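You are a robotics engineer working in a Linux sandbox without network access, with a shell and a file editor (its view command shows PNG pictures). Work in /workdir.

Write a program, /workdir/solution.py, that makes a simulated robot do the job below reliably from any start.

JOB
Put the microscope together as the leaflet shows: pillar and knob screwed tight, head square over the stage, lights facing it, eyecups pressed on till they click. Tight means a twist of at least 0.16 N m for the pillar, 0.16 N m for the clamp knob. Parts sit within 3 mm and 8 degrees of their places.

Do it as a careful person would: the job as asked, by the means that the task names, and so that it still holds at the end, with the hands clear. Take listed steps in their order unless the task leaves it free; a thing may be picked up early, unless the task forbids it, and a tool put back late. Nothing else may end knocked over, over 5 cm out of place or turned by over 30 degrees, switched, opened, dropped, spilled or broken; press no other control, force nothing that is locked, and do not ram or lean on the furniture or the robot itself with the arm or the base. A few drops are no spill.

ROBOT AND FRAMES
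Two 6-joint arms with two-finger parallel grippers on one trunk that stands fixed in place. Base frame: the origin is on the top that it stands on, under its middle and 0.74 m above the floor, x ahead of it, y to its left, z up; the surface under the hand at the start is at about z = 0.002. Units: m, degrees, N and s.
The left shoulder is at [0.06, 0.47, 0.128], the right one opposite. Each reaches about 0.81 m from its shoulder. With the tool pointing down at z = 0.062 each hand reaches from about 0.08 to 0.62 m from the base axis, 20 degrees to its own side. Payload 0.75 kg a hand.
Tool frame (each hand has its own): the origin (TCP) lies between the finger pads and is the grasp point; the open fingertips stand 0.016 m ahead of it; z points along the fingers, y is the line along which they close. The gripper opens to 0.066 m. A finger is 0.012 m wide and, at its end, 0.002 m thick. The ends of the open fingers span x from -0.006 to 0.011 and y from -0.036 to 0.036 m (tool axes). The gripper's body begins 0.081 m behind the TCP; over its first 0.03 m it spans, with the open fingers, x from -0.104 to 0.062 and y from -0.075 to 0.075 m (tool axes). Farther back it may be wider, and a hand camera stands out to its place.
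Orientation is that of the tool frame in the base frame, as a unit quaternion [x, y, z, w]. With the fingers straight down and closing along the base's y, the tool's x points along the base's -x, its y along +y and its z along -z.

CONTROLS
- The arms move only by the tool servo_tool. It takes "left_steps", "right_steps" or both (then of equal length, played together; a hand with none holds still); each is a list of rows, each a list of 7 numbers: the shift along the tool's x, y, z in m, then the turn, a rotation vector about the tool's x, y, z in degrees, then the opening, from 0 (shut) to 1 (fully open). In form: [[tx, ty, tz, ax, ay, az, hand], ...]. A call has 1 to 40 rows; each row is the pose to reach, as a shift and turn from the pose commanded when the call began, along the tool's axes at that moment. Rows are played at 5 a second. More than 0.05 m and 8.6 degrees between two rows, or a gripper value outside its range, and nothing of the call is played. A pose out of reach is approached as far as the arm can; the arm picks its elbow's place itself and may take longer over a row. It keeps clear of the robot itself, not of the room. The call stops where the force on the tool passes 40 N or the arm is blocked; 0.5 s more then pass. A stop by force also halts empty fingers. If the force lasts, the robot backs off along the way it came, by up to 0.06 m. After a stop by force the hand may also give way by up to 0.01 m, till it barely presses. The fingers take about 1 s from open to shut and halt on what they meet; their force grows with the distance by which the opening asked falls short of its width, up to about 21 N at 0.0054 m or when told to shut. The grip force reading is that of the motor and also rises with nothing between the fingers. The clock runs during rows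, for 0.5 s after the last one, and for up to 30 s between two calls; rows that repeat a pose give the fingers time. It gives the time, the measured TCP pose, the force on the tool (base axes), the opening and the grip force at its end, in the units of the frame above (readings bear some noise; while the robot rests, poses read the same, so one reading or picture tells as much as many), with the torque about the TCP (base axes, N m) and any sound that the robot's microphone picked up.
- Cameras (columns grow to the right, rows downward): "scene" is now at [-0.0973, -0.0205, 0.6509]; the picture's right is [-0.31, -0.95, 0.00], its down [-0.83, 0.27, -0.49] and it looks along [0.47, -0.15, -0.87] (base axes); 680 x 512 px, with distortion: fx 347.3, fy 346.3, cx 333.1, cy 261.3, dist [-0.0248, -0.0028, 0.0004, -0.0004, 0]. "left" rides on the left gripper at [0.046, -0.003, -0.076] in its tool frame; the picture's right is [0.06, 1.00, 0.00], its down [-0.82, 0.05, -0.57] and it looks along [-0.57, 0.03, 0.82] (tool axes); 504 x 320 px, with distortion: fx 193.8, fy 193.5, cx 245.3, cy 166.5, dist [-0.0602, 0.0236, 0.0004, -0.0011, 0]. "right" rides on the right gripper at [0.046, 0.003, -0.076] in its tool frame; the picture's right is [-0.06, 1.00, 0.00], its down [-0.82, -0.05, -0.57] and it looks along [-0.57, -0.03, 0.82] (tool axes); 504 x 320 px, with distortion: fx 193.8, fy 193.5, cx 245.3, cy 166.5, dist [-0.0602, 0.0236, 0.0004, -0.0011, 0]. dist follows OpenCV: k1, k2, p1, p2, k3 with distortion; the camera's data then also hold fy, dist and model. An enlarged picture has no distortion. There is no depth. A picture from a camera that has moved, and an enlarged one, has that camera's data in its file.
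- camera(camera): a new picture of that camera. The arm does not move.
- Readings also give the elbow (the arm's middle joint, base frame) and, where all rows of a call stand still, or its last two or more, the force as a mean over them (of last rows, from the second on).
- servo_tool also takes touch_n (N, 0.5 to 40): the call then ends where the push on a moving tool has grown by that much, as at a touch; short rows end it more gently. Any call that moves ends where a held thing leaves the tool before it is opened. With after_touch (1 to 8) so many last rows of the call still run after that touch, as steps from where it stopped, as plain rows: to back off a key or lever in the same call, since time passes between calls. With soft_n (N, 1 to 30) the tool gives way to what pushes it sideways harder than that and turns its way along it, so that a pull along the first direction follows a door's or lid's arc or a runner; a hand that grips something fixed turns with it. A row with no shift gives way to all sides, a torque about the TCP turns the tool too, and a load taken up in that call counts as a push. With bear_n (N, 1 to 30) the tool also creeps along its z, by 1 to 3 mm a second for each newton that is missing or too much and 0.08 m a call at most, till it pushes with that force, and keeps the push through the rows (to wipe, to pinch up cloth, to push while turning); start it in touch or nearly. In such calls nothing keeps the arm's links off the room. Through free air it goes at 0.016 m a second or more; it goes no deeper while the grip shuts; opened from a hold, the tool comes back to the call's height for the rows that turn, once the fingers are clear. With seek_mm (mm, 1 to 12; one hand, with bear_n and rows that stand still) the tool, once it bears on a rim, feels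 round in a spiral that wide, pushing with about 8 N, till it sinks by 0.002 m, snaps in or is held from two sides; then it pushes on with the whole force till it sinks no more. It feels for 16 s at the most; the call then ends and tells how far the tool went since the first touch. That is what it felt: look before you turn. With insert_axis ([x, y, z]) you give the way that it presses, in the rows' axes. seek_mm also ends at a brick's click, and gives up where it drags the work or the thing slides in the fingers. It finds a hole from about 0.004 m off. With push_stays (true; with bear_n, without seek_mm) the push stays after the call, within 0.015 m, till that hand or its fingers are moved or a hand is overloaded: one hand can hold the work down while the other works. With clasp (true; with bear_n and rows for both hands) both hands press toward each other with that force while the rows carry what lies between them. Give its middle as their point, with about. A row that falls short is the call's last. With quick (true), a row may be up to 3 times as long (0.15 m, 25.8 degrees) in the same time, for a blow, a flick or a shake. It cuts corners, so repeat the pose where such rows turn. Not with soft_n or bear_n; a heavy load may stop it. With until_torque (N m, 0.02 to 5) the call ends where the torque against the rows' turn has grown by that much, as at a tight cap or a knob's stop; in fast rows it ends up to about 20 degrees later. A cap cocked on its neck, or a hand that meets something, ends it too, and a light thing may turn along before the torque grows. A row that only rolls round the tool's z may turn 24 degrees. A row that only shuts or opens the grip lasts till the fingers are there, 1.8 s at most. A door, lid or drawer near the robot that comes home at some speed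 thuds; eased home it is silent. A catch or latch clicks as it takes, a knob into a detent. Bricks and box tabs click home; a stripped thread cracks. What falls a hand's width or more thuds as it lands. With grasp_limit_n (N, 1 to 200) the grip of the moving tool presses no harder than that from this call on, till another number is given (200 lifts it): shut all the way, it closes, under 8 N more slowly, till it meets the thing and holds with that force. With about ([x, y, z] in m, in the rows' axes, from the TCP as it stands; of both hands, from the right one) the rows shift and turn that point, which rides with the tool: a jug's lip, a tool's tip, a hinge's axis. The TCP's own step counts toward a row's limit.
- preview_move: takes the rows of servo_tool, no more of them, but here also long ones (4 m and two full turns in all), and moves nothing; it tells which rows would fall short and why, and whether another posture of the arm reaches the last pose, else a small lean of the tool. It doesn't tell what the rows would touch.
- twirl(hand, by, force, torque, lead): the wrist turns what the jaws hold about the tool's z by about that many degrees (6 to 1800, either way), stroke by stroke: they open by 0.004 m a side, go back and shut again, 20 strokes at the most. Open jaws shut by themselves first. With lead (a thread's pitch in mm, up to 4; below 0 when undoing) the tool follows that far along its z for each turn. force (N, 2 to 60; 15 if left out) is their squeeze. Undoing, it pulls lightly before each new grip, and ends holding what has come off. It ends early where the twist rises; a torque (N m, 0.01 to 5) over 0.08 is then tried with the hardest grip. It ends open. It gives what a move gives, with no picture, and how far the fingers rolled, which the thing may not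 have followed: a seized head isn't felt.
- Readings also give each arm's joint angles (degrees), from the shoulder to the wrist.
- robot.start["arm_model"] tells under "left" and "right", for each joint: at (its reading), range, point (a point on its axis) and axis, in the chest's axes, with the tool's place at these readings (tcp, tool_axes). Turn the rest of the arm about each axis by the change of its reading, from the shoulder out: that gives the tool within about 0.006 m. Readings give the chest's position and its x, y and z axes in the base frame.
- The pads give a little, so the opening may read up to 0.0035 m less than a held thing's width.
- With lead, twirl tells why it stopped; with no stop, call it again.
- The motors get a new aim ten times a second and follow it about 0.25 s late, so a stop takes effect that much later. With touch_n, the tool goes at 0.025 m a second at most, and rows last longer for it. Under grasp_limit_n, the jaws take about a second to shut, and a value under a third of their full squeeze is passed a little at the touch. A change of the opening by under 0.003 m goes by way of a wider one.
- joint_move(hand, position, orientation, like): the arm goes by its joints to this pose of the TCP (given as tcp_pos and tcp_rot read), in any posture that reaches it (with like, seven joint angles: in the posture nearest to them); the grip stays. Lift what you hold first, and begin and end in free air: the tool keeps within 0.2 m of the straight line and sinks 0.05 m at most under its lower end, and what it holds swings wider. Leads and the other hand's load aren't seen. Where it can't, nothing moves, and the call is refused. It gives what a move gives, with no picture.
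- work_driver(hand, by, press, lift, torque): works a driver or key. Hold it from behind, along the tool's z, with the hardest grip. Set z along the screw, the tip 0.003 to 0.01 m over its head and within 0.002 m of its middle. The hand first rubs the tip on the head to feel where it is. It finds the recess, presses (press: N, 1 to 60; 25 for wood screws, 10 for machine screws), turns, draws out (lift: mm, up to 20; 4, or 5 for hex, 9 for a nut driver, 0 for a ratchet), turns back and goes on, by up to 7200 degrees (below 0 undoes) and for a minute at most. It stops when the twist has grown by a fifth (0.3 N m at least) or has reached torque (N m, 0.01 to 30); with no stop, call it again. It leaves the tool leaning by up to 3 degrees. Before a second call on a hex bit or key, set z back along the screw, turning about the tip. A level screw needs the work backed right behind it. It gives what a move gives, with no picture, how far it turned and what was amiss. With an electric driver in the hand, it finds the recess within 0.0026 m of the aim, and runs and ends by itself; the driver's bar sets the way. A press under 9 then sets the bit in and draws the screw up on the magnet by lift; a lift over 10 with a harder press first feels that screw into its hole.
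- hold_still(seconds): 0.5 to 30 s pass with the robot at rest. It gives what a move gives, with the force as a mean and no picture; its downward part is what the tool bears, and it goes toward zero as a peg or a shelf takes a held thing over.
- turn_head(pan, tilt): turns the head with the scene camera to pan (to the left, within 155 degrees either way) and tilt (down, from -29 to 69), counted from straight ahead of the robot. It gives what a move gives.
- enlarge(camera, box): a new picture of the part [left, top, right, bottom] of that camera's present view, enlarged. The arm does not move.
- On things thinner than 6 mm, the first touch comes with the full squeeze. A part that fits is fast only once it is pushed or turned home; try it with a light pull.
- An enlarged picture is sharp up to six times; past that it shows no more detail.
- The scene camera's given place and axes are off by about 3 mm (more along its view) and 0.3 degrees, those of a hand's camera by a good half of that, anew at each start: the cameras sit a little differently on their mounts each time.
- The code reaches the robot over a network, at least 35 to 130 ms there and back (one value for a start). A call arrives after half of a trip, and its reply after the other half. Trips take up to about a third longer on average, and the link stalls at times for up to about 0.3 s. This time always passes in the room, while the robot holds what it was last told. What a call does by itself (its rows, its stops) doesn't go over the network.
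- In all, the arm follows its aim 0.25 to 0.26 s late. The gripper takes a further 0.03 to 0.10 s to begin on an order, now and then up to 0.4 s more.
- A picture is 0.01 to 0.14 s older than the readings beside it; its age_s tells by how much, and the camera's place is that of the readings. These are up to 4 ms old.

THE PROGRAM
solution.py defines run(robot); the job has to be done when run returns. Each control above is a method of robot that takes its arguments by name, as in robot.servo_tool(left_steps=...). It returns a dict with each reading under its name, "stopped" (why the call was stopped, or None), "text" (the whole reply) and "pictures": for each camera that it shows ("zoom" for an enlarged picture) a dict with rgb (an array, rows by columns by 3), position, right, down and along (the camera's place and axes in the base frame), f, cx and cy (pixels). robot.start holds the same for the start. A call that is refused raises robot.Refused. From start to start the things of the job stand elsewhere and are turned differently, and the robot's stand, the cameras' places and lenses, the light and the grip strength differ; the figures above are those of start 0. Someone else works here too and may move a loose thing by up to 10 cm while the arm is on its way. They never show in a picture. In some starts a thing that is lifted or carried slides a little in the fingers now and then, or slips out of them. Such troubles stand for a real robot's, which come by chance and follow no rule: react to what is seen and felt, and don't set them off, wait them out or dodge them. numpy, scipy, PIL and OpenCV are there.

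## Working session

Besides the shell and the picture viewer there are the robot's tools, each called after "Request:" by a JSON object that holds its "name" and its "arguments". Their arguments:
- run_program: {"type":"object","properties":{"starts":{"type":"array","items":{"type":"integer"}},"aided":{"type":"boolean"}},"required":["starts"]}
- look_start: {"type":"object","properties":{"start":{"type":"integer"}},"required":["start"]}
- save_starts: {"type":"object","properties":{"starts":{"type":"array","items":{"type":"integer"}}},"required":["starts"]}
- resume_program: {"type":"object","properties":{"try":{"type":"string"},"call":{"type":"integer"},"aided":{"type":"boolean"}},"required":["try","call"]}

Start 0 reads:
time_s: 0.0
left_tcp_pos: [0.3947, 0.4702, 0.2018]
left_tcp_rot: [0.003, 1.0, 0.001, -0.01]
left_force: [-0.1, -0.2, 1.1]
left_torque: [-0.04, 0.01, 0.01]
left_grip_width: 0.066
left_finger_force: 0.1
left_joint angles: [0.1, -3.7, 0.0, 99.4, -0.1, 85.5, -0.3]
left_elbow: [0.1021, 0.471, 0.43]
right_tcp_pos: [0.2789, -0.3125, 0.3343]
right_tcp_rot: [-0.001, 1.0, -0.005, -0.007]
right_force: [0.6, -0.1, 0.5]
right_torque: [0.03, 0.0, 0.04]
right_grip_width: 0.066
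right_finger_force: 0.1
right_joint angles: [35.8, -13.0, 0.0, 83.5, 0.0, 110.6, 35.6]
right_elbow: [0.0526, -0.4755, 0.4358]
chest position: [0.0002, 0.0, 0.1281]
chest axes: [[1.0, 0.0, 0.0], [0.0, 1.0, 0.0], [0.0, 0.0, 1.0]]
head pan, tilt: [-18.1, 60.5]
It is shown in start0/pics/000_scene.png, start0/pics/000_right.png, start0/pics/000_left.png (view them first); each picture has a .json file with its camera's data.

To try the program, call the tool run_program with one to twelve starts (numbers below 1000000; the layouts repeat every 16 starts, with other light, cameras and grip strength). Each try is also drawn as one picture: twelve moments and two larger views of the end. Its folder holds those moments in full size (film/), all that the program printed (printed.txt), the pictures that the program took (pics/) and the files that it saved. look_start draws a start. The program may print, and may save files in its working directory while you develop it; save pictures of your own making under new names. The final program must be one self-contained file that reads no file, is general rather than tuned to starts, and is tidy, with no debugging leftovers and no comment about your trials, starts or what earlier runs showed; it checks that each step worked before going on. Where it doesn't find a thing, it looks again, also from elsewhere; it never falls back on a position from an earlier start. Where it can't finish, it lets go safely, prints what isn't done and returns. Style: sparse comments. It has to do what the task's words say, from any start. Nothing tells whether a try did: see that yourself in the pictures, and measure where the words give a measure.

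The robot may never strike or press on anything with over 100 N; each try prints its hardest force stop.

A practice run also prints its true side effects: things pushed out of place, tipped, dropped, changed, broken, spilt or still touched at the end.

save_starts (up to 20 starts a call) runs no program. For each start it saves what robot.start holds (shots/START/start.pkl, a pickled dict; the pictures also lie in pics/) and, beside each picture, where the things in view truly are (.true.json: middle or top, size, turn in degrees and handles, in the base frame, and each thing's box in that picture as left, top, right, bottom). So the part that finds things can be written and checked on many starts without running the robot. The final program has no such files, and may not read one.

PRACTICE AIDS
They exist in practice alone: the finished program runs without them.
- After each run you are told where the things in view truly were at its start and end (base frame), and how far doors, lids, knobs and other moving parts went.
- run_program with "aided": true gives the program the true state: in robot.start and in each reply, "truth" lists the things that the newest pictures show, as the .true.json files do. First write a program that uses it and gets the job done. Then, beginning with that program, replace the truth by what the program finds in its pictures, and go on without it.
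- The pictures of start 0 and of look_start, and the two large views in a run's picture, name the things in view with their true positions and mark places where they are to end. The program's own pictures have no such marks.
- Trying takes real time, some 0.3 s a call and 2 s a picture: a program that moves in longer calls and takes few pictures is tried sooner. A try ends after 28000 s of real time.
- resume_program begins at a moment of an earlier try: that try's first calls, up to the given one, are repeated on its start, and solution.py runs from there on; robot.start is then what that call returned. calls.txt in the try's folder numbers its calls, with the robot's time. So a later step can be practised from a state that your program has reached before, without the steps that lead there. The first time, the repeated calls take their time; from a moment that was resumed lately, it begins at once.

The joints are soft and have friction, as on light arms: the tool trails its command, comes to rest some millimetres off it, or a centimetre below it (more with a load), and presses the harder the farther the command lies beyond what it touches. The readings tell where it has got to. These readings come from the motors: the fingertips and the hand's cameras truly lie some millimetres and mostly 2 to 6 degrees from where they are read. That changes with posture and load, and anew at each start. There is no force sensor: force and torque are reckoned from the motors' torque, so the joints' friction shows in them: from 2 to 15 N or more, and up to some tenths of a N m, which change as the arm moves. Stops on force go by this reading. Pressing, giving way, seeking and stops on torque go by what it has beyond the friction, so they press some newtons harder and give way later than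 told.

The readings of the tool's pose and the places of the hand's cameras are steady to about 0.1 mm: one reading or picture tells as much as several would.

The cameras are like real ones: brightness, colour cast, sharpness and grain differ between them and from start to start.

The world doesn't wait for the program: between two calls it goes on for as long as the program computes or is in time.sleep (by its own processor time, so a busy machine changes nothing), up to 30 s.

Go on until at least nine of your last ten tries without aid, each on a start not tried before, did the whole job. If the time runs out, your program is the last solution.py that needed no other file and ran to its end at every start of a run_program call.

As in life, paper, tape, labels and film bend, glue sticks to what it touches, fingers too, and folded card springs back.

```bash
cd /workdir; ls -laR . | head -50; cat start0/pics/*.json; nproc; free -g; python3 -c "import cv2, numpy, scipy; print(cv2.__version__, numpy.__version__, scipy.__version__)"
```

```text
.:
total 16
drwxr-xr-x  4 agent agent 4096 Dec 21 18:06 .
drwxr-xr-x 22 root  root  4096 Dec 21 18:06 ..
drwxr-xr-x  2 agent agent 4096 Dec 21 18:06 pics
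drwxr-xr-x  3 agent agent 4096 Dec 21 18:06 start0

./pics:
total 8
drwxr-xr-x 2 agent agent 4096 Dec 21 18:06 .
drwxr-xr-x 4 agent agent 4096 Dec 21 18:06 ..

./start0:
total 12
drwxr-xr-x 3 agent agent 4096 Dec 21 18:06 .
drwxr-xr-x 4 agent agent 4096 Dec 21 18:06 ..
drwxr-xr-x 2 agent agent 4096 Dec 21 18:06 pics

./start0/pics:
total 972
drwxr-xr-x 2 agent agent   4096 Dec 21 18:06 .
drwxr-xr-x 3 agent agent   4096 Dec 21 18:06 ..
-rw-r--r-- 1 agent agent    273 Jan  1  1970 000_left.json
-rw-r--r-- 1 agent agent 217620 Jan  1  1970 000_left.png
-rw-r--r-- 1 agent agent    278 Jan  1  1970 000_right.json
-rw-r--r-- 1 agent agent 234607 Jan  1  1970 000_right.png
-rw-r--r-- 1 agent agent    278 Jan  1  1970 000_scene.json
-rw-r--r-- 1 agent agent 512824 Jan  1  1970 000_scene.png
{"position": [0.35, 0.4681, 0.2782], "right": [-0.0529, 0.9986, 0.0028], "down": [0.8289, 0.0424, 0.5577], "along": [0.5569, 0.0318, -0.83], "f": 193.8, "cx": 245.3, "cy": 166.5, "fy": 193.5, "dist": [-0.0602, 0.0236, 0.0004, -0.0011, 0], "model": "radial", "age_s": 0.127}{"position": [0.2335, -0.3099, 0.4117], "right": [0.059, 0.9982, -0.0123], "down": [0.8255, -0.0418, 0.5628], "along": [0.5614, -0.0434, -0.8264], "f": 193.8, "cx": 245.3, "cy": 166.5, "fy": 193.5, "dist": [-0.0602, 0.0236, 0.0004, -0.0011, 0], "model": "radial", "age_s": 0.13}{"position": [-0.0973, -0.0205, 0.6509], "right": [-0.3112, -0.9503, 0.0], "down": [-0.8275, 0.271, -0.4917], "along": [0.4673, -0.153, -0.8708], "f": 347.3, "cx": 333.1, "cy": 261.3, "fy": 346.3, "dist": [-0.0248, -0.0028, 0.0004, -0.0004, 0], "model": "radial", "age_s": 0.13}2
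               total        used        free      shared  buff/cache   available
Mem:               3           0           3           0           0           3
Swap:              0           0           0
4.12.0 2.3.5 1.16.1
```

View /workdir/start0/pics/000_scene.png

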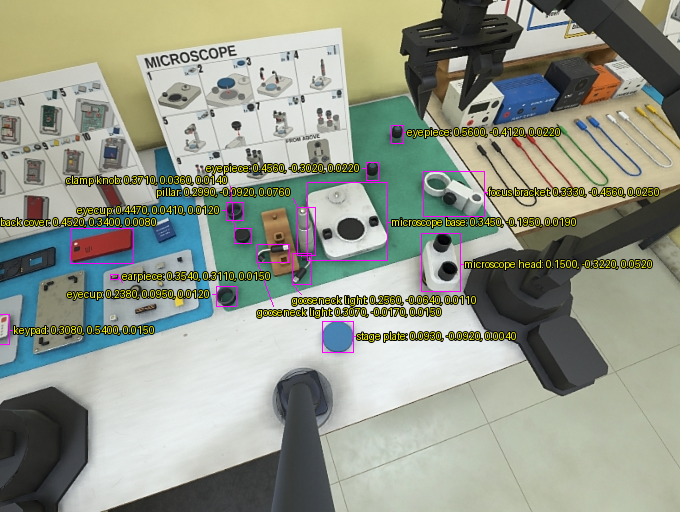

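View /workdir/start0/pics/000_right.png

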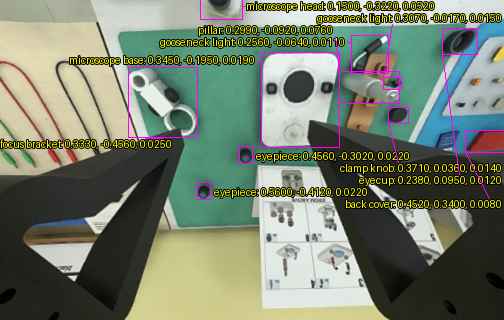

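View /workdir/start0/pics/000_left.png

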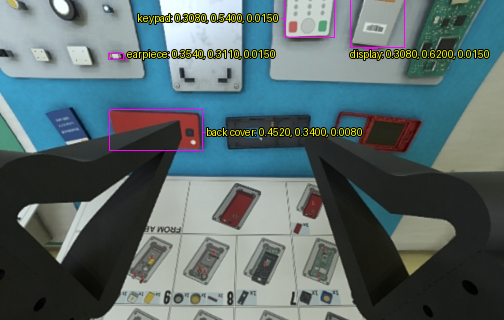

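Request:
{"name": "save_starts", "arguments": {"starts": [0,1,2,3,4,5,6,7,8,9,10,11,12,13,14,15]}}

```text
shots/0: start.pkl, pics/000_scene.true.json, pics/000_right.true.json, pics/000_left.true.json
shots/1: start.pkl, pics/000_scene.true.json, pics/000_right.true.json, pics/000_left.true.json
shots/2: start.pkl, pics/000_scene.true.json, pics/000_right.true.json, pics/000_left.true.json
shots/3: start.pkl, pics/000_scene.true.json, pics/000_right.true.json, pics/000_left.true.json
shots/4: start.pkl, pics/000_scene.true.json, pics/000_right.true.json, pics/000_left.true.json
shots/5: start.pkl, pics/000_scene.true.json, pics/000_right.true.json, pics/000_left.true.json
shots/6: start.pkl, pics/000_scene.true.json, pics/000_right.true.json, pics/000_left.true.json
shots/7: start.pkl, pics/000_scene.true.json, pics/000_right.true.json, pics/000_left.true.json
shots/8: start.pkl, pics/000_scene.true.json, pics/000_right.true.json, pics/000_left.true.json
shots/9: start.pkl, pics/000_scene.true.json, pics/000_right.true.json, pics/000_left.true.json
shots/10: start.pkl, pics/000_scene.true.json, pics/000_right.true.json, pics/000_left.true.json
shots/11: start.pkl, pics/000_scene.true.json, pics/000_right.true.json, pics/000_left.true.json
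shots/12: start.pkl, pics/000_scene.true.json, pics/000_right.true.json, pics/000_left.true.json
shots/13: start.pkl, pics/000_scene.true.json, pics/000_right.true.json, pics/000_left.true.json
shots/14: start.pkl, pics/000_scene.true.json, pics/000_right.true.json, pics/000_left.true.json
shots/15: start.pkl, pics/000_scene.true.json, pics/000_right.true.json, pics/000_left.true.json
```

```bash
cd /workdir; cat > solution.py <<'EOF'
import pickle
def run(robot):
    print(robot.start.keys())
    print(robot.start['text'])
    print(robot.start['arm_model'])
    print(robot.start.get('truth'))
    r = robot.enlarge(camera='scene', box=[130, 20, 360, 193])
    print(r.keys()); print(r['text'])
    r = robot.enlarge(camera='scene', box=[135, 45, 250, 131])
    r = robot.enlarge(camera='scene', box=[240, 30, 355, 116])
    r = robot.enlarge(camera='scene', box=[150, 105, 265, 191])
    r = robot.enlarge(camera='scene', box=[245, 95, 360, 181])
    r = robot.enlarge(camera='scene', box=[210, 190, 330, 310])
    r = robot.enlarge(camera='scene', box=[295, 160, 410, 270])
    r = robot.enlarge(camera='scene', box=[400, 160, 520, 300])
EOF
```

```text
(no output)
```

Request:
{"name": "run_program", "arguments": {"starts": [0], "aided": true}}

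```text
start 0: the program ran to its end; ended at 1 s after 8 calls; force stops 0; side effects: none; picture: runs/002_start0/film.png
truly, at the start (base frame, m): microscope base middle [0.345, -0.195, 0.019], turned -90.0 degrees; gooseneck light middle [0.256, -0.064, 0.011], turned 39.0 degrees; gooseneck light middle [0.307, -0.017, 0.015], turned 171.0 degrees; stage plate middle [0.093, -0.092, 0.004], turned 170.0 degrees; focus bracket middle [0.333, -0.456, 0.025], turned 123.0 degrees; microscope head middle [0.15, -0.322, 0.052], turned 162.0 degrees; eyepiece middle [0.456, -0.302, 0.022], turned 15.0 degrees; eyepiece middle [0.56, -0.412, 0.022], turned 26.0 degrees; pillar middle [0.299, -0.092, 0.076], turned -88.0 degrees; clamp knob middle [0.371, 0.036, 0.014], turned -83.0 degrees; eyecup middle [0.447, 0.041, 0.012], turned -33.0 degrees; eyecup middle [0.238, 0.095, 0.012], turned -125.0 degrees; keypad middle [0.308, 0.54, 0.015], turned -87.0 degrees; back cover middle [0.452, 0.34, 0.008], turned -2.0 degrees; earpiece middle [0.354, 0.311, 0.015], turned -90.0 degrees; display middle [0.308, 0.62, 0.015], turned -94.0 degrees
truly, at the end (base frame, m): microscope base middle [0.345, -0.195, 0.019], turned -90.0 degrees; gooseneck light middle [0.256, -0.064, 0.011], turned 39.0 degrees; gooseneck light middle [0.307, -0.017, 0.015], turned 171.0 degrees; stage plate middle [0.093, -0.092, 0.004], turned 170.0 degrees; focus bracket middle [0.333, -0.456, 0.025], turned 123.0 degrees; microscope head middle [0.15, -0.322, 0.052], turned 162.0 degrees; eyepiece middle [0.456, -0.302, 0.022], turned 15.0 degrees; eyepiece middle [0.56, -0.412, 0.022], turned 26.0 degrees; pillar middle [0.299, -0.092, 0.076], turned -88.0 degrees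; clamp knob middle [0.371, 0.036, 0.014], turned -83.0 degrees; eyecup middle [0.447, 0.041, 0.012], turned -33.0 degrees; eyecup middle [0.238, 0.095, 0.012], turned -125.0 degrees; keypad middle [0.308, 0.54, 0.015], turned -87.0 degrees; back cover middle [0.452, 0.34, 0.008], turned -2.0 degrees; earpiece middle [0.354, 0.311, 0.015], turned -90.0 degrees; display middle [0.308, 0.62, 0.015], turned -94.0 degrees
999, -0.0024, 0.0142], [-0.0026, 0.9999, -0.0112], [-0.0142, -0.0112, -0.9998]]}}
[{'name': 'microscope base', 'centre': [0.345, -0.195, 0.019], 'size': [0.14, 0.186, 0.033], 'yaw': -90.0, 'tilt': 0, 'foot_top_z': [0.002, 0.035]}, {'name': 'gooseneck light', 'centre': [0.256, -0.064, 0.011], 'size': [0.033, 0.016, 0.07], 'yaw': 39.0, 'tilt': 92, 'foot_top_z': [0.0, 0.022]}, {'name': 'gooseneck light', 'centre': [0.307, -0.017, 0.015], 'size': [0.033, 0.016, 0.07], 'yaw': 171.0, 'tilt': 90, 'foot_top_z': [-0.001, 0.031]}, {'name': 'stage plate', 'centre': [0.093, -0.092, 0.004], 'size': [0.06, 0.06, 0.008], 'yaw': 170.0, 'tilt': 0, 'foot_top_z': [0.0, 0.008]}, {'name': 'focus bracket', 'centre': [0.333, -0.456, 0.025], 'size': [0.062, 0.143, 0.045], 'yaw': 123.0, 'tilt': 0, 'foot_top_z': [0.002, 0.047]}, {'name': 'microscope head', 'centre': [0.15, -0.322, 0.052], 'size': [0.096, 0.055, 0.103], 'yaw': 162.0, 'tilt': 0, 'foot_top_z': [0.0, 0.103]}, {'name': 'eyepiece', 'centre': [0.456, -0.302, 0.022], 'size': [0.03, 0.03, 0.04], 'yaw': 15.0, 'tilt': 0, 'foot_top_z': [0.002, 0.042]}, {'name': 'eyepiece', 'centre': [0.56, -0.412, 0.022], 'size': [0.03, 0.03, 0.04], 'yaw': 26.0, 'tilt': 0, 'foot_top_z': [0.002, 0.042]}, {'name': 'pillar', 'centre': [0.299, -0.092, 0.076], 'size': [0.03, 0.03, 0.148], 'yaw': -88.0, 'tilt': 0, 'foot_top_z': [0.002, 0.15]}, {'name':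 'clamp knob', 'centre': [0.371, 0.036, 0.014], 'size': [0.034, 0.034, 0.023], 'yaw': -83.0, 'tilt': 0, 'foot_top_z': [0.002, 0.025]}, {'name': 'eyecup', 'centre': [0.447, 0.041, 0.012], 'size': [0.038, 0.036, 0.019], 'yaw': -33.0, 'tilt': 0, 'foot_top_z': [0.002, 0.021]}, {'name': 'eyecup', 'centre': [0.238, 0.095, 0.012], 'size': [0.038, 0.036, 0.019], 'yaw': -125.0, 'tilt': 0, 'foot_top_z': [0.002, 0.021]}, {'name': 'keypad', 'centre': [0.308, 0.54, 0.015], 'size': [0.05, 0.047, 0.005], 'yaw': -87.0, 'tilt': 0, 'foot_top_z': [0.013, 0.018]}, {'name': 'back cover', 'centre': [0.452, 0.34, 0.008], 'size': [0.054, 0.128, 0.012], 'yaw': -2.0, 'tilt': 0, 'foot_top_z': [0.002, 0.014]}, {'name': 'earpiece', 'centre': [0.354, 0.311, 0.015], 'size': [0.015, 0.007, 0.003], 'yaw': -90.0, 'tilt': 0, 'foot_top_z': [0.013, 0.016]}, {'name': 'display', 'centre': [0.308, 0.62, 0.015], 'size': [0.043, 0.059, 0.003], 'yaw': -94.0, 'tilt': 0, 'foot_top_z': [0.013, 0.016]}]
dict_keys(['stopped', 'text', '2.86 times; it has an f, cx and cy of its own', 'truth', 'pictures'])
2.86 times; it has an f, cx and cy of its own
```

```bash
cd /workdir; ls -R runs | head -60; head -c 5000 runs/002_start0/printed.txt; cat runs/002_start0/calls.txt
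```

```text
runs:
002_start0

runs/002_start0:
calls.txt
film
film.png
pics
printed.txt
solution.py

runs/002_start0/film:
00_0s.png
01_0s.png
02_0s.png
03_0s.png
04_0s.png
05_0s.png
06_1s.png
07_1s.png
08_1s.png
09_1s.png
10_1s.png
11_1s.png

runs/002_start0/pics:
000_left.json
000_left.png
000_right.json
000_right.png
000_scene.json
000_scene.png
001_zoom.json
001_zoom.png
002_zoom.json
002_zoom.png
003_zoom.json
003_zoom.png
004_zoom.json
004_zoom.png
005_zoom.json
005_zoom.png
006_zoom.json
006_zoom.png
007_zoom.json
007_zoom.png
008_zoom.json
008_zoom.png
dict_keys(['stopped', 'text', 'time_s', 'left_tcp_pos', 'left_tcp_rot', 'left_force', 'left_torque', 'left_grip_width', 'left_finger_force', 'left_joint angles', 'left_elbow', 'right_tcp_pos', 'right_tcp_rot', 'right_force', 'right_torque', 'right_grip_width', 'right_finger_force', 'right_joint angles', 'right_elbow', 'chest position', 'chest axes', 'head pan, tilt', 'truth', 'pictures', 'arm_model'])
time_s: 0.0
left_tcp_pos: [0.3947, 0.4702, 0.2018]
left_tcp_rot: [0.003, 1.0, 0.001, -0.01]
left_force: [-0.1, -0.2, 1.1]
left_torque: [-0.04, 0.01, 0.01]
left_grip_width: 0.066
left_finger_force: 0.1
left_joint angles: [0.1, -3.7, 0.0, 99.4, -0.1, 85.5, -0.3]
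left_elbow: [0.1021, 0.471, 0.43]
right_tcp_pos: [0.2789, -0.3125, 0.3343]
right_tcp_rot: [-0.001, 1.0, -0.005, -0.007]
right_force: [0.6, -0.1, 0.5]
right_torque: [0.03, 0.0, 0.04]
right_grip_width: 0.066
right_finger_force: 0.1
right_joint angles: [35.8, -13.0, 0.0, 83.5, 0.0, 110.6, 35.6]
right_elbow: [0.0526, -0.4755, 0.4358]
chest position: [0.0002, 0.0, 0.1281]
chest axes: [[1.0, 0.0, 0.0], [0.0, 1.0, 0.0], [0.0, 0.0, 1.0]]
head pan, tilt: [-18.1, 60.5]
{'left': {'at': [0.06, -3.69, 0.0, 99.39, -0.11, 85.47, -0.27], 'range': [[-175.0, 175.0], [-104.0, 70.0], [0.0, 0.0], [2.0, 178.0], [-175.0, 175.0], [-105.0, 126.0], [-175.0, 175.0]], 'point': [[0.06, 0.47, -0.048], [0.06, 0.47, 0.0], [0.06, 0.47, 0.0], [0.1001, 0.47, 0.3032], [0.2991, 0.4697, 0.2834], [0.3986, 0.4696, 0.2735], [0.3965, 0.4698, 0.1687]], 'axis': [[0.0, 0.0, -1.0], [0.0011, 1.0, 0.0], [0.0, 0.0, 0.0], [0.0011, 1.0, 0.0], [-0.9951, 0.0011, 0.0993], [0.0013, 1.0, 0.0019], [0.0204, -0.002, 0.9998]], 'slides': [False, False, False, False, False, False, False], 'tcp': [0.3946, 0.47, 0.0738], 'tool_axes': [[-0.9998, 0.0051, 0.0196], [0.0052, 1.0, 0.0019], [-0.0196, 0.002, -0.9998]]}, 'right': {'at': [35.76, -13.03, 0.0, 83.49, -0.02, 110.62, 35.56], 'range': [[-175.0, 175.0], [-104.0, 70.0], [0.0, 0.0], [2.0, 178.0], [-175.0, 175.0], [-105.0, 126.0], [-175.0, 175.0]], 'point': [[0.06, -0.47, -0.048], [0.06, -0.47, 0.0], [0.06, -0.47, 0.0], [0.0522, -0.4756, 0.3057], [0.2052, -0.3655, 0.3726], [0.2816, -0.3104, 0.4061], [0.2801, -0.3116, 0.3014]], 'axis': [[0.0, 0.0, 1.0], [-0.5844, 0.8115, 0.0], [0.0, 0.0, 0.0], [-0.5844, 0.8115, 0.0], [0.7648, 0.5507, 0.3345], [-0.5843, 0.8116, -0.0004], [-0.015, -0.0112, -0.9998]], 'slides': [False, False, False, False, False, False, False], 'tcp': [0.2787, -0.3126, 0.2064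], 'tool_axes': [[-0.9999, -0.0024, 0.0142], [-0.0026, 0.9999, -0.0112], [-0.0142, -0.0112, -0.9998]]}}
[{'name': 'microscope base', 'centre': [0.345, -0.195, 0.019], 'size': [0.14, 0.186, 0.033], 'yaw': -90.0, 'tilt': 0, 'foot_top_z': [0.002, 0.035]}, {'name': 'gooseneck light', 'centre': [0.256, -0.064, 0.011], 'size': [0.033, 0.016, 0.07], 'yaw': 39.0, 'tilt': 92, 'foot_top_z': [0.0, 0.022]}, {'name': 'gooseneck light', 'centre': [0.307, -0.017, 0.015], 'size': [0.033, 0.016, 0.07], 'yaw': 171.0, 'tilt': 90, 'foot_top_z': [-0.001, 0.031]}, {'name': 'stage plate', 'centre': [0.093, -0.092, 0.004], 'size': [0.06, 0.06, 0.008], 'yaw': 170.0, 'tilt': 0, 'foot_top_z': [0.0, 0.008]}, {'name': 'focus bracket', 'centre': [0.333, -0.456, 0.025], 'size': [0.062, 0.143, 0.045], 'yaw': 123.0, 'tilt': 0, 'foot_top_z': [0.002, 0.047]}, {'name': 'microscope head', 'centre': [0.15, -0.322, 0.052], 'size': [0.096, 0.055, 0.103], 'yaw': 162.0, 'tilt': 0, 'foot_top_z': [0.0, 0.103]}, {'name': 'eyepiece', 'centre': [0.456, -0.302, 0.022], 'size': [0.03, 0.03, 0.04], 'yaw': 15.0, 'tilt': 0, 'foot_top_z': [0.002, 0.042]}, {'name': 'eyepiece', 'centre': [0.56, -0.412, 0.022], 'size': [0.03, 0.03, 0.04], 'yaw': 26.0, 'tilt': 0, 'foot_top_z': [0.002, 0.042]}, {'name': 'pillar', 'centre': [0.299, -0.092, 0.076], 'size': [0.03, 0.03, 0.148], 'yaw': -88.0, 'tilt': 0, 'foot_top_z': [0.002, 0.15]}, {'name': 'clamp knob', 'centre': [0.371, 0.036, 0.014], 'size': [0.034, 0.034, 0.023], 'yaw': -83.0, 'tilt': 0, 'foot_top_z': [0.002, 0.025]}, {'name': 'eyecup', 'centre': [0.447, 0.041, 0.012], 'size': [0.038, 0.036, 0.019], 'yaw': -33.0, 'tilt': 0, 'foot_top_z': [0.002, 0.021]}, {'name': 'eyecup', 'centre': [0.238, 0.095, 0.012], 'size': [0.038, 0.036, 0.019], 'yaw': -125.0, 'tilt': 0, 'foot_top_z': [0.002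, 0.021]}, {'name': 'keypad', 'centre': [0.308, 0.54, 0.015], 'size': [0.05, 0.047, 0.005], 'yaw': -87.0, 'tilt': 0, 'foot_top_z': [0.013, 0.018]}, {'name': 'back cover', 'centre': [0.452, 0.34, 0.008], 'size': [0.054, 0.128, 0.012], 'yaw': -2.0, 'tilt': 0, 'foot_top_z': [0.002, 0.014]}, {'name': 'earpiece', 'centre': [0.354, 0.311, 0.015], 'size': [0.015, 0.007, 0.003], 'yaw': -90.0, 'tilt': 0, 'foot_top_z': [0.013, 0.016]}, {'name': 'display', 'centre': [0.308, 0.62, 0.015], 'size': [0.043, 0.059, 0.003], 'yaw': -94.0, 'tilt': 0, 'foot_top_z': [0.013, 0.016]}]
dict_keys(['stopped', 'text', '2.86 times; it has an f, cx and cy of its own', 'truth', 'pictures'])
2.86 times; it has an f, cx and cy of its own
1 0.1 s enlarge
2 0.2 s enlarge
3 0.3 s enlarge
4 0.4 s enlarge
5 0.5 s enlarge
6 0.5 s enlarge
7 0.6 s enlarge
8 0.7 s enlarge
```

View /workdir/runs/002_start0/film.png

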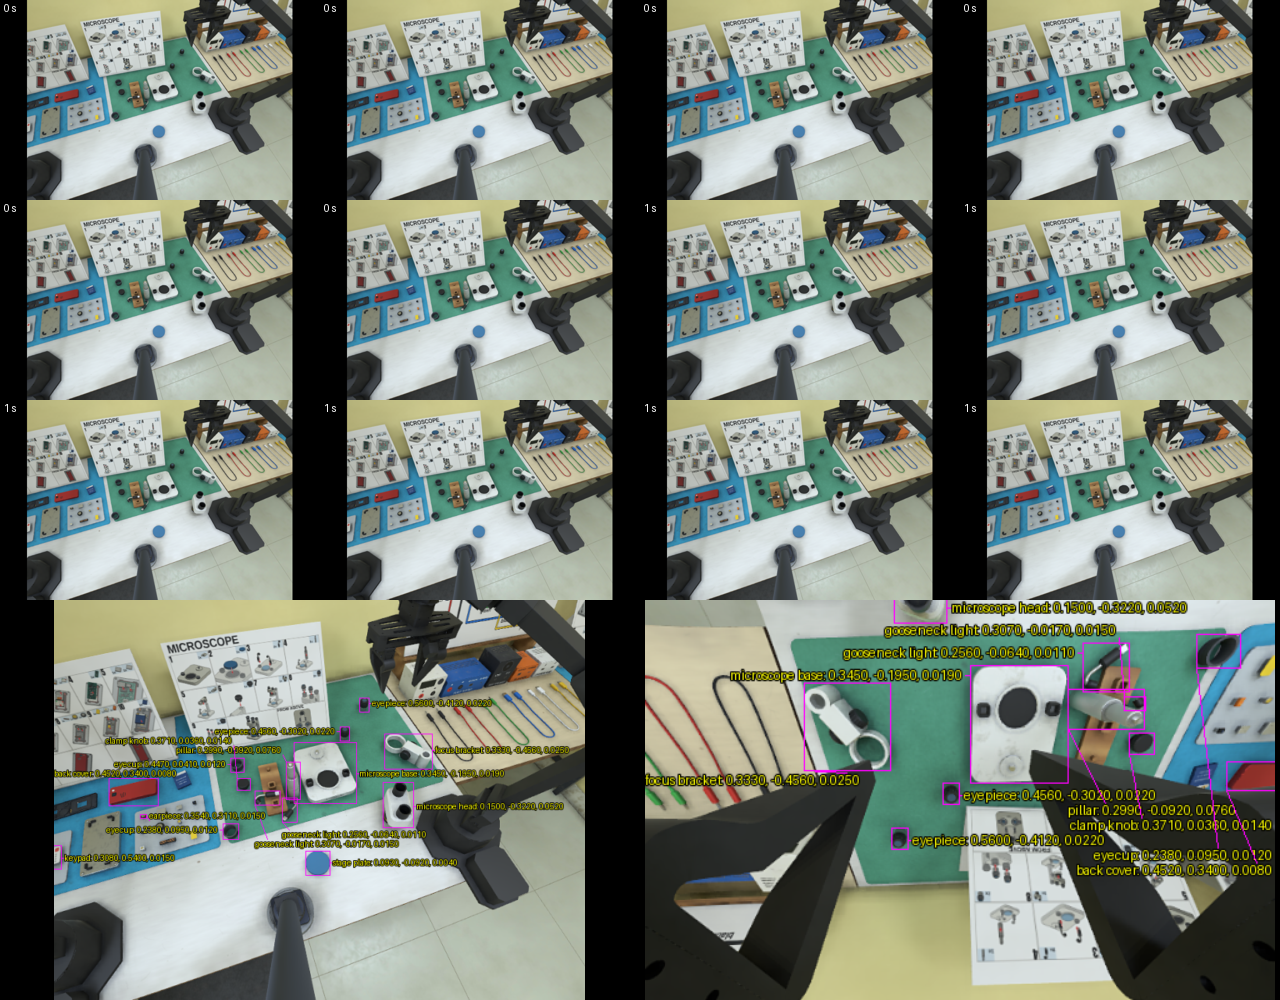

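View /workdir/runs/002_start0/pics/001_zoom.png

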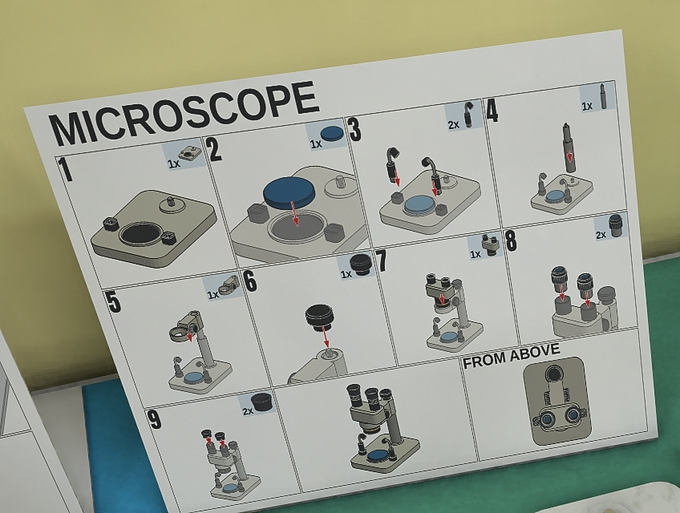

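View /workdir/runs/002_start0/pics/002_zoom.png

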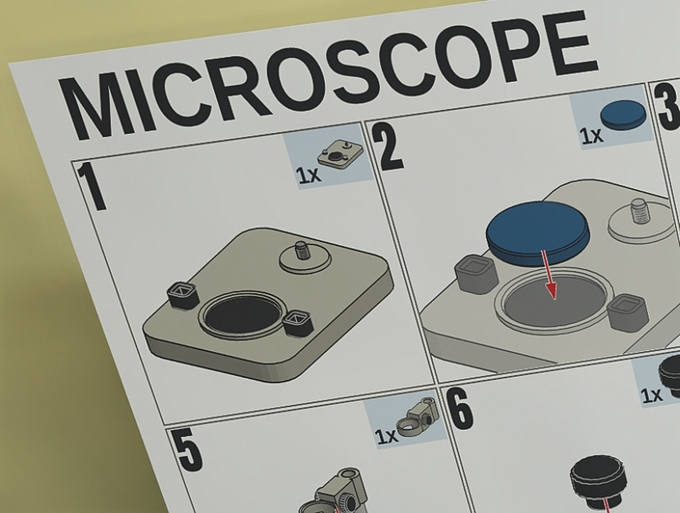

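View /workdir/runs/002_start0/pics/003_zoom.png

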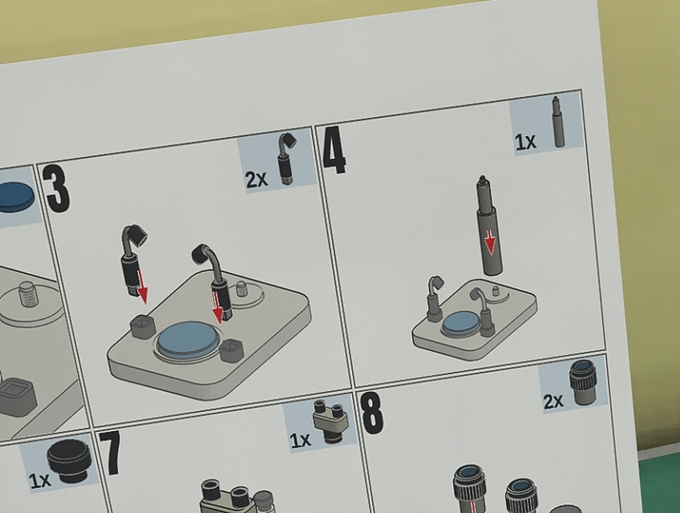

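View /workdir/runs/002_start0/pics/004_zoom.png

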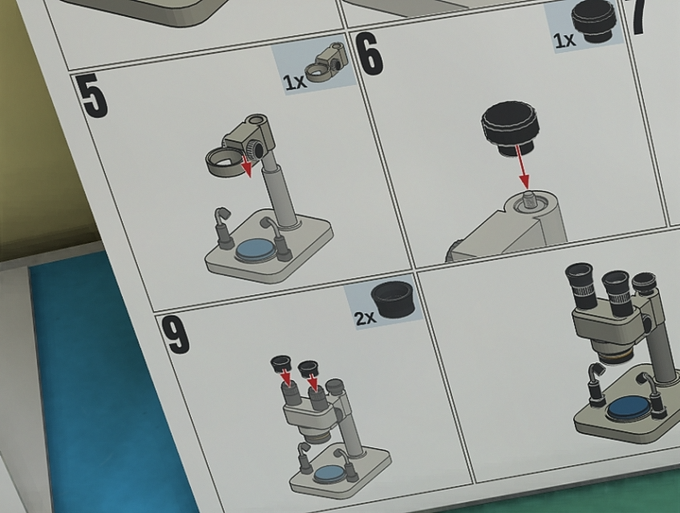

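View /workdir/runs/002_start0/pics/005_zoom.png

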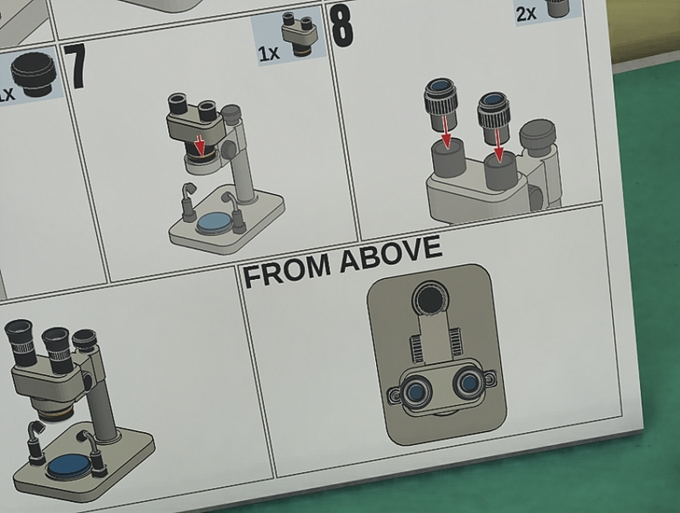

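View /workdir/runs/002_start0/pics/006_zoom.png

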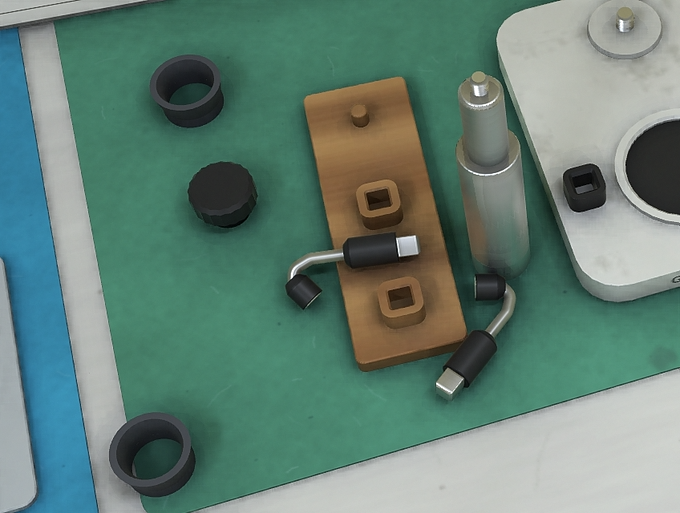

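View /workdir/runs/002_start0/pics/007_zoom.png

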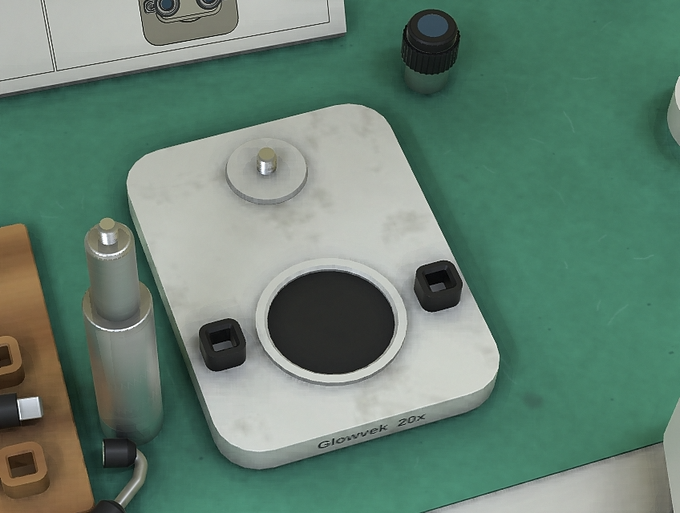

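View /workdir/runs/002_start0/pics/008_zoom.png

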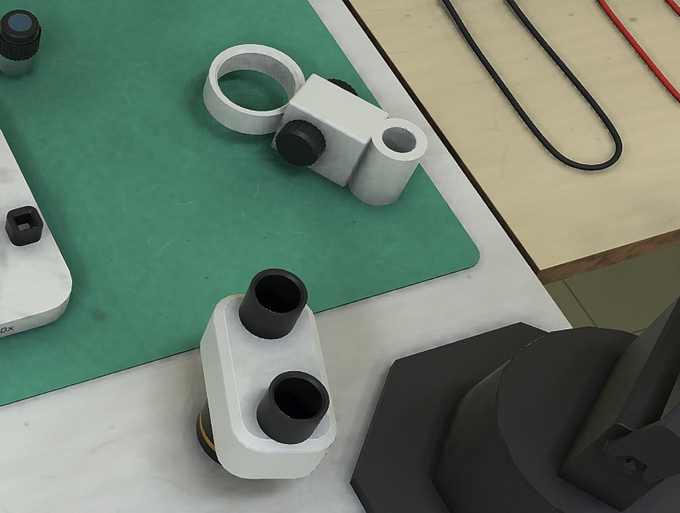

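```bash
cd /workdir; cat > /tmp/ov.py <<'EOF'
import pickle, json, numpy as np, cv2
ims=[]
for s in range(16):
    d=pickle.load(open(f'shots/{s}/start.pkl','rb'))
    ims.append(d['pictures']['scene']['rgb'])
    print('---',s,d['head pan, tilt'],d['right_tcp_pos'],d['left_tcp_pos'],d['chest position'], d['pictures']['scene']['position'],d['pictures']['scene']['f'], d['arm_model']['right']['point'][0], d['arm_model']['left']['point'][0])
    for t in json.load(open(f'shots/{s}/pics/000_scene.true.json')):
        if t['name'] in('keypad','back cover','earpiece','display'):continue
        print('   ',t['name'],t['centre'],t['size'],t['yaw'],t['tilt'],t['foot_top_z'])
for k in range(4):
    m=np.vstack([np.hstack(ims[4*k+2*r:4*k+2*r+2]) for r in range(2)])
    cv2.imwrite(f'/tmp/ov{k}.png',m[:,:,::-1])
EOF
head -c 700 shots/0/pics/000_scene.true.json; python3 /tmp/ov.py
```

```text
{"time_s": 0.0, "things": [{"name": "microscope base", "centre": [0.345, -0.195, 0.019], "size": [0.14, 0.186, 0.033], "yaw": -90.0, "tilt": 0, "foot_top_z": [0.002, 0.035], "box": [307, 182, 387, 260]}, {"name": "gooseneck light", "centre": [0.256, -0.064, 0.011], "size": [0.033, 0.016, 0.07], "yaw": 39.0, "tilt": 92, "foot_top_z": [0.0, 0.022], "box": [292, 253, 311, 284]}, {"name": "gooseneck light", "centre": [0.307, -0.017, 0.015], "size": [0.033, 0.016, 0.07], "yaw": 171.0, "tilt": 90, "foot_top_z": [-0.001, 0.031], "box": [257, 244, 289, 262]}, {"name": "stage plate", "centre": [0.093, -0.092, 0.004], "size": [0.06, 0.06, 0.008], "yaw": 170.0, "tilt": 0, "foot_top_z": [0.0, 0.008], "b--- 0 [-18.1, 60.5] [0.2789, -0.3125, 0.3343] [0.3947, 0.4702, 0.2018] [0.0002, 0.0, 0.1281] [-0.0973 -0.0205  0.6509] 347.3 [0.06, -0.47, -0.048] [0.06, 0.47, -0.048]Traceback (most recent call last):
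  File "/tmp/ov.py", line 8, in <module>
    if t['name'] in('keypad','back cover','earpiece','display'):continue
       ~^^^^^^^^
TypeError: string indices must be integers, not 'str'
```

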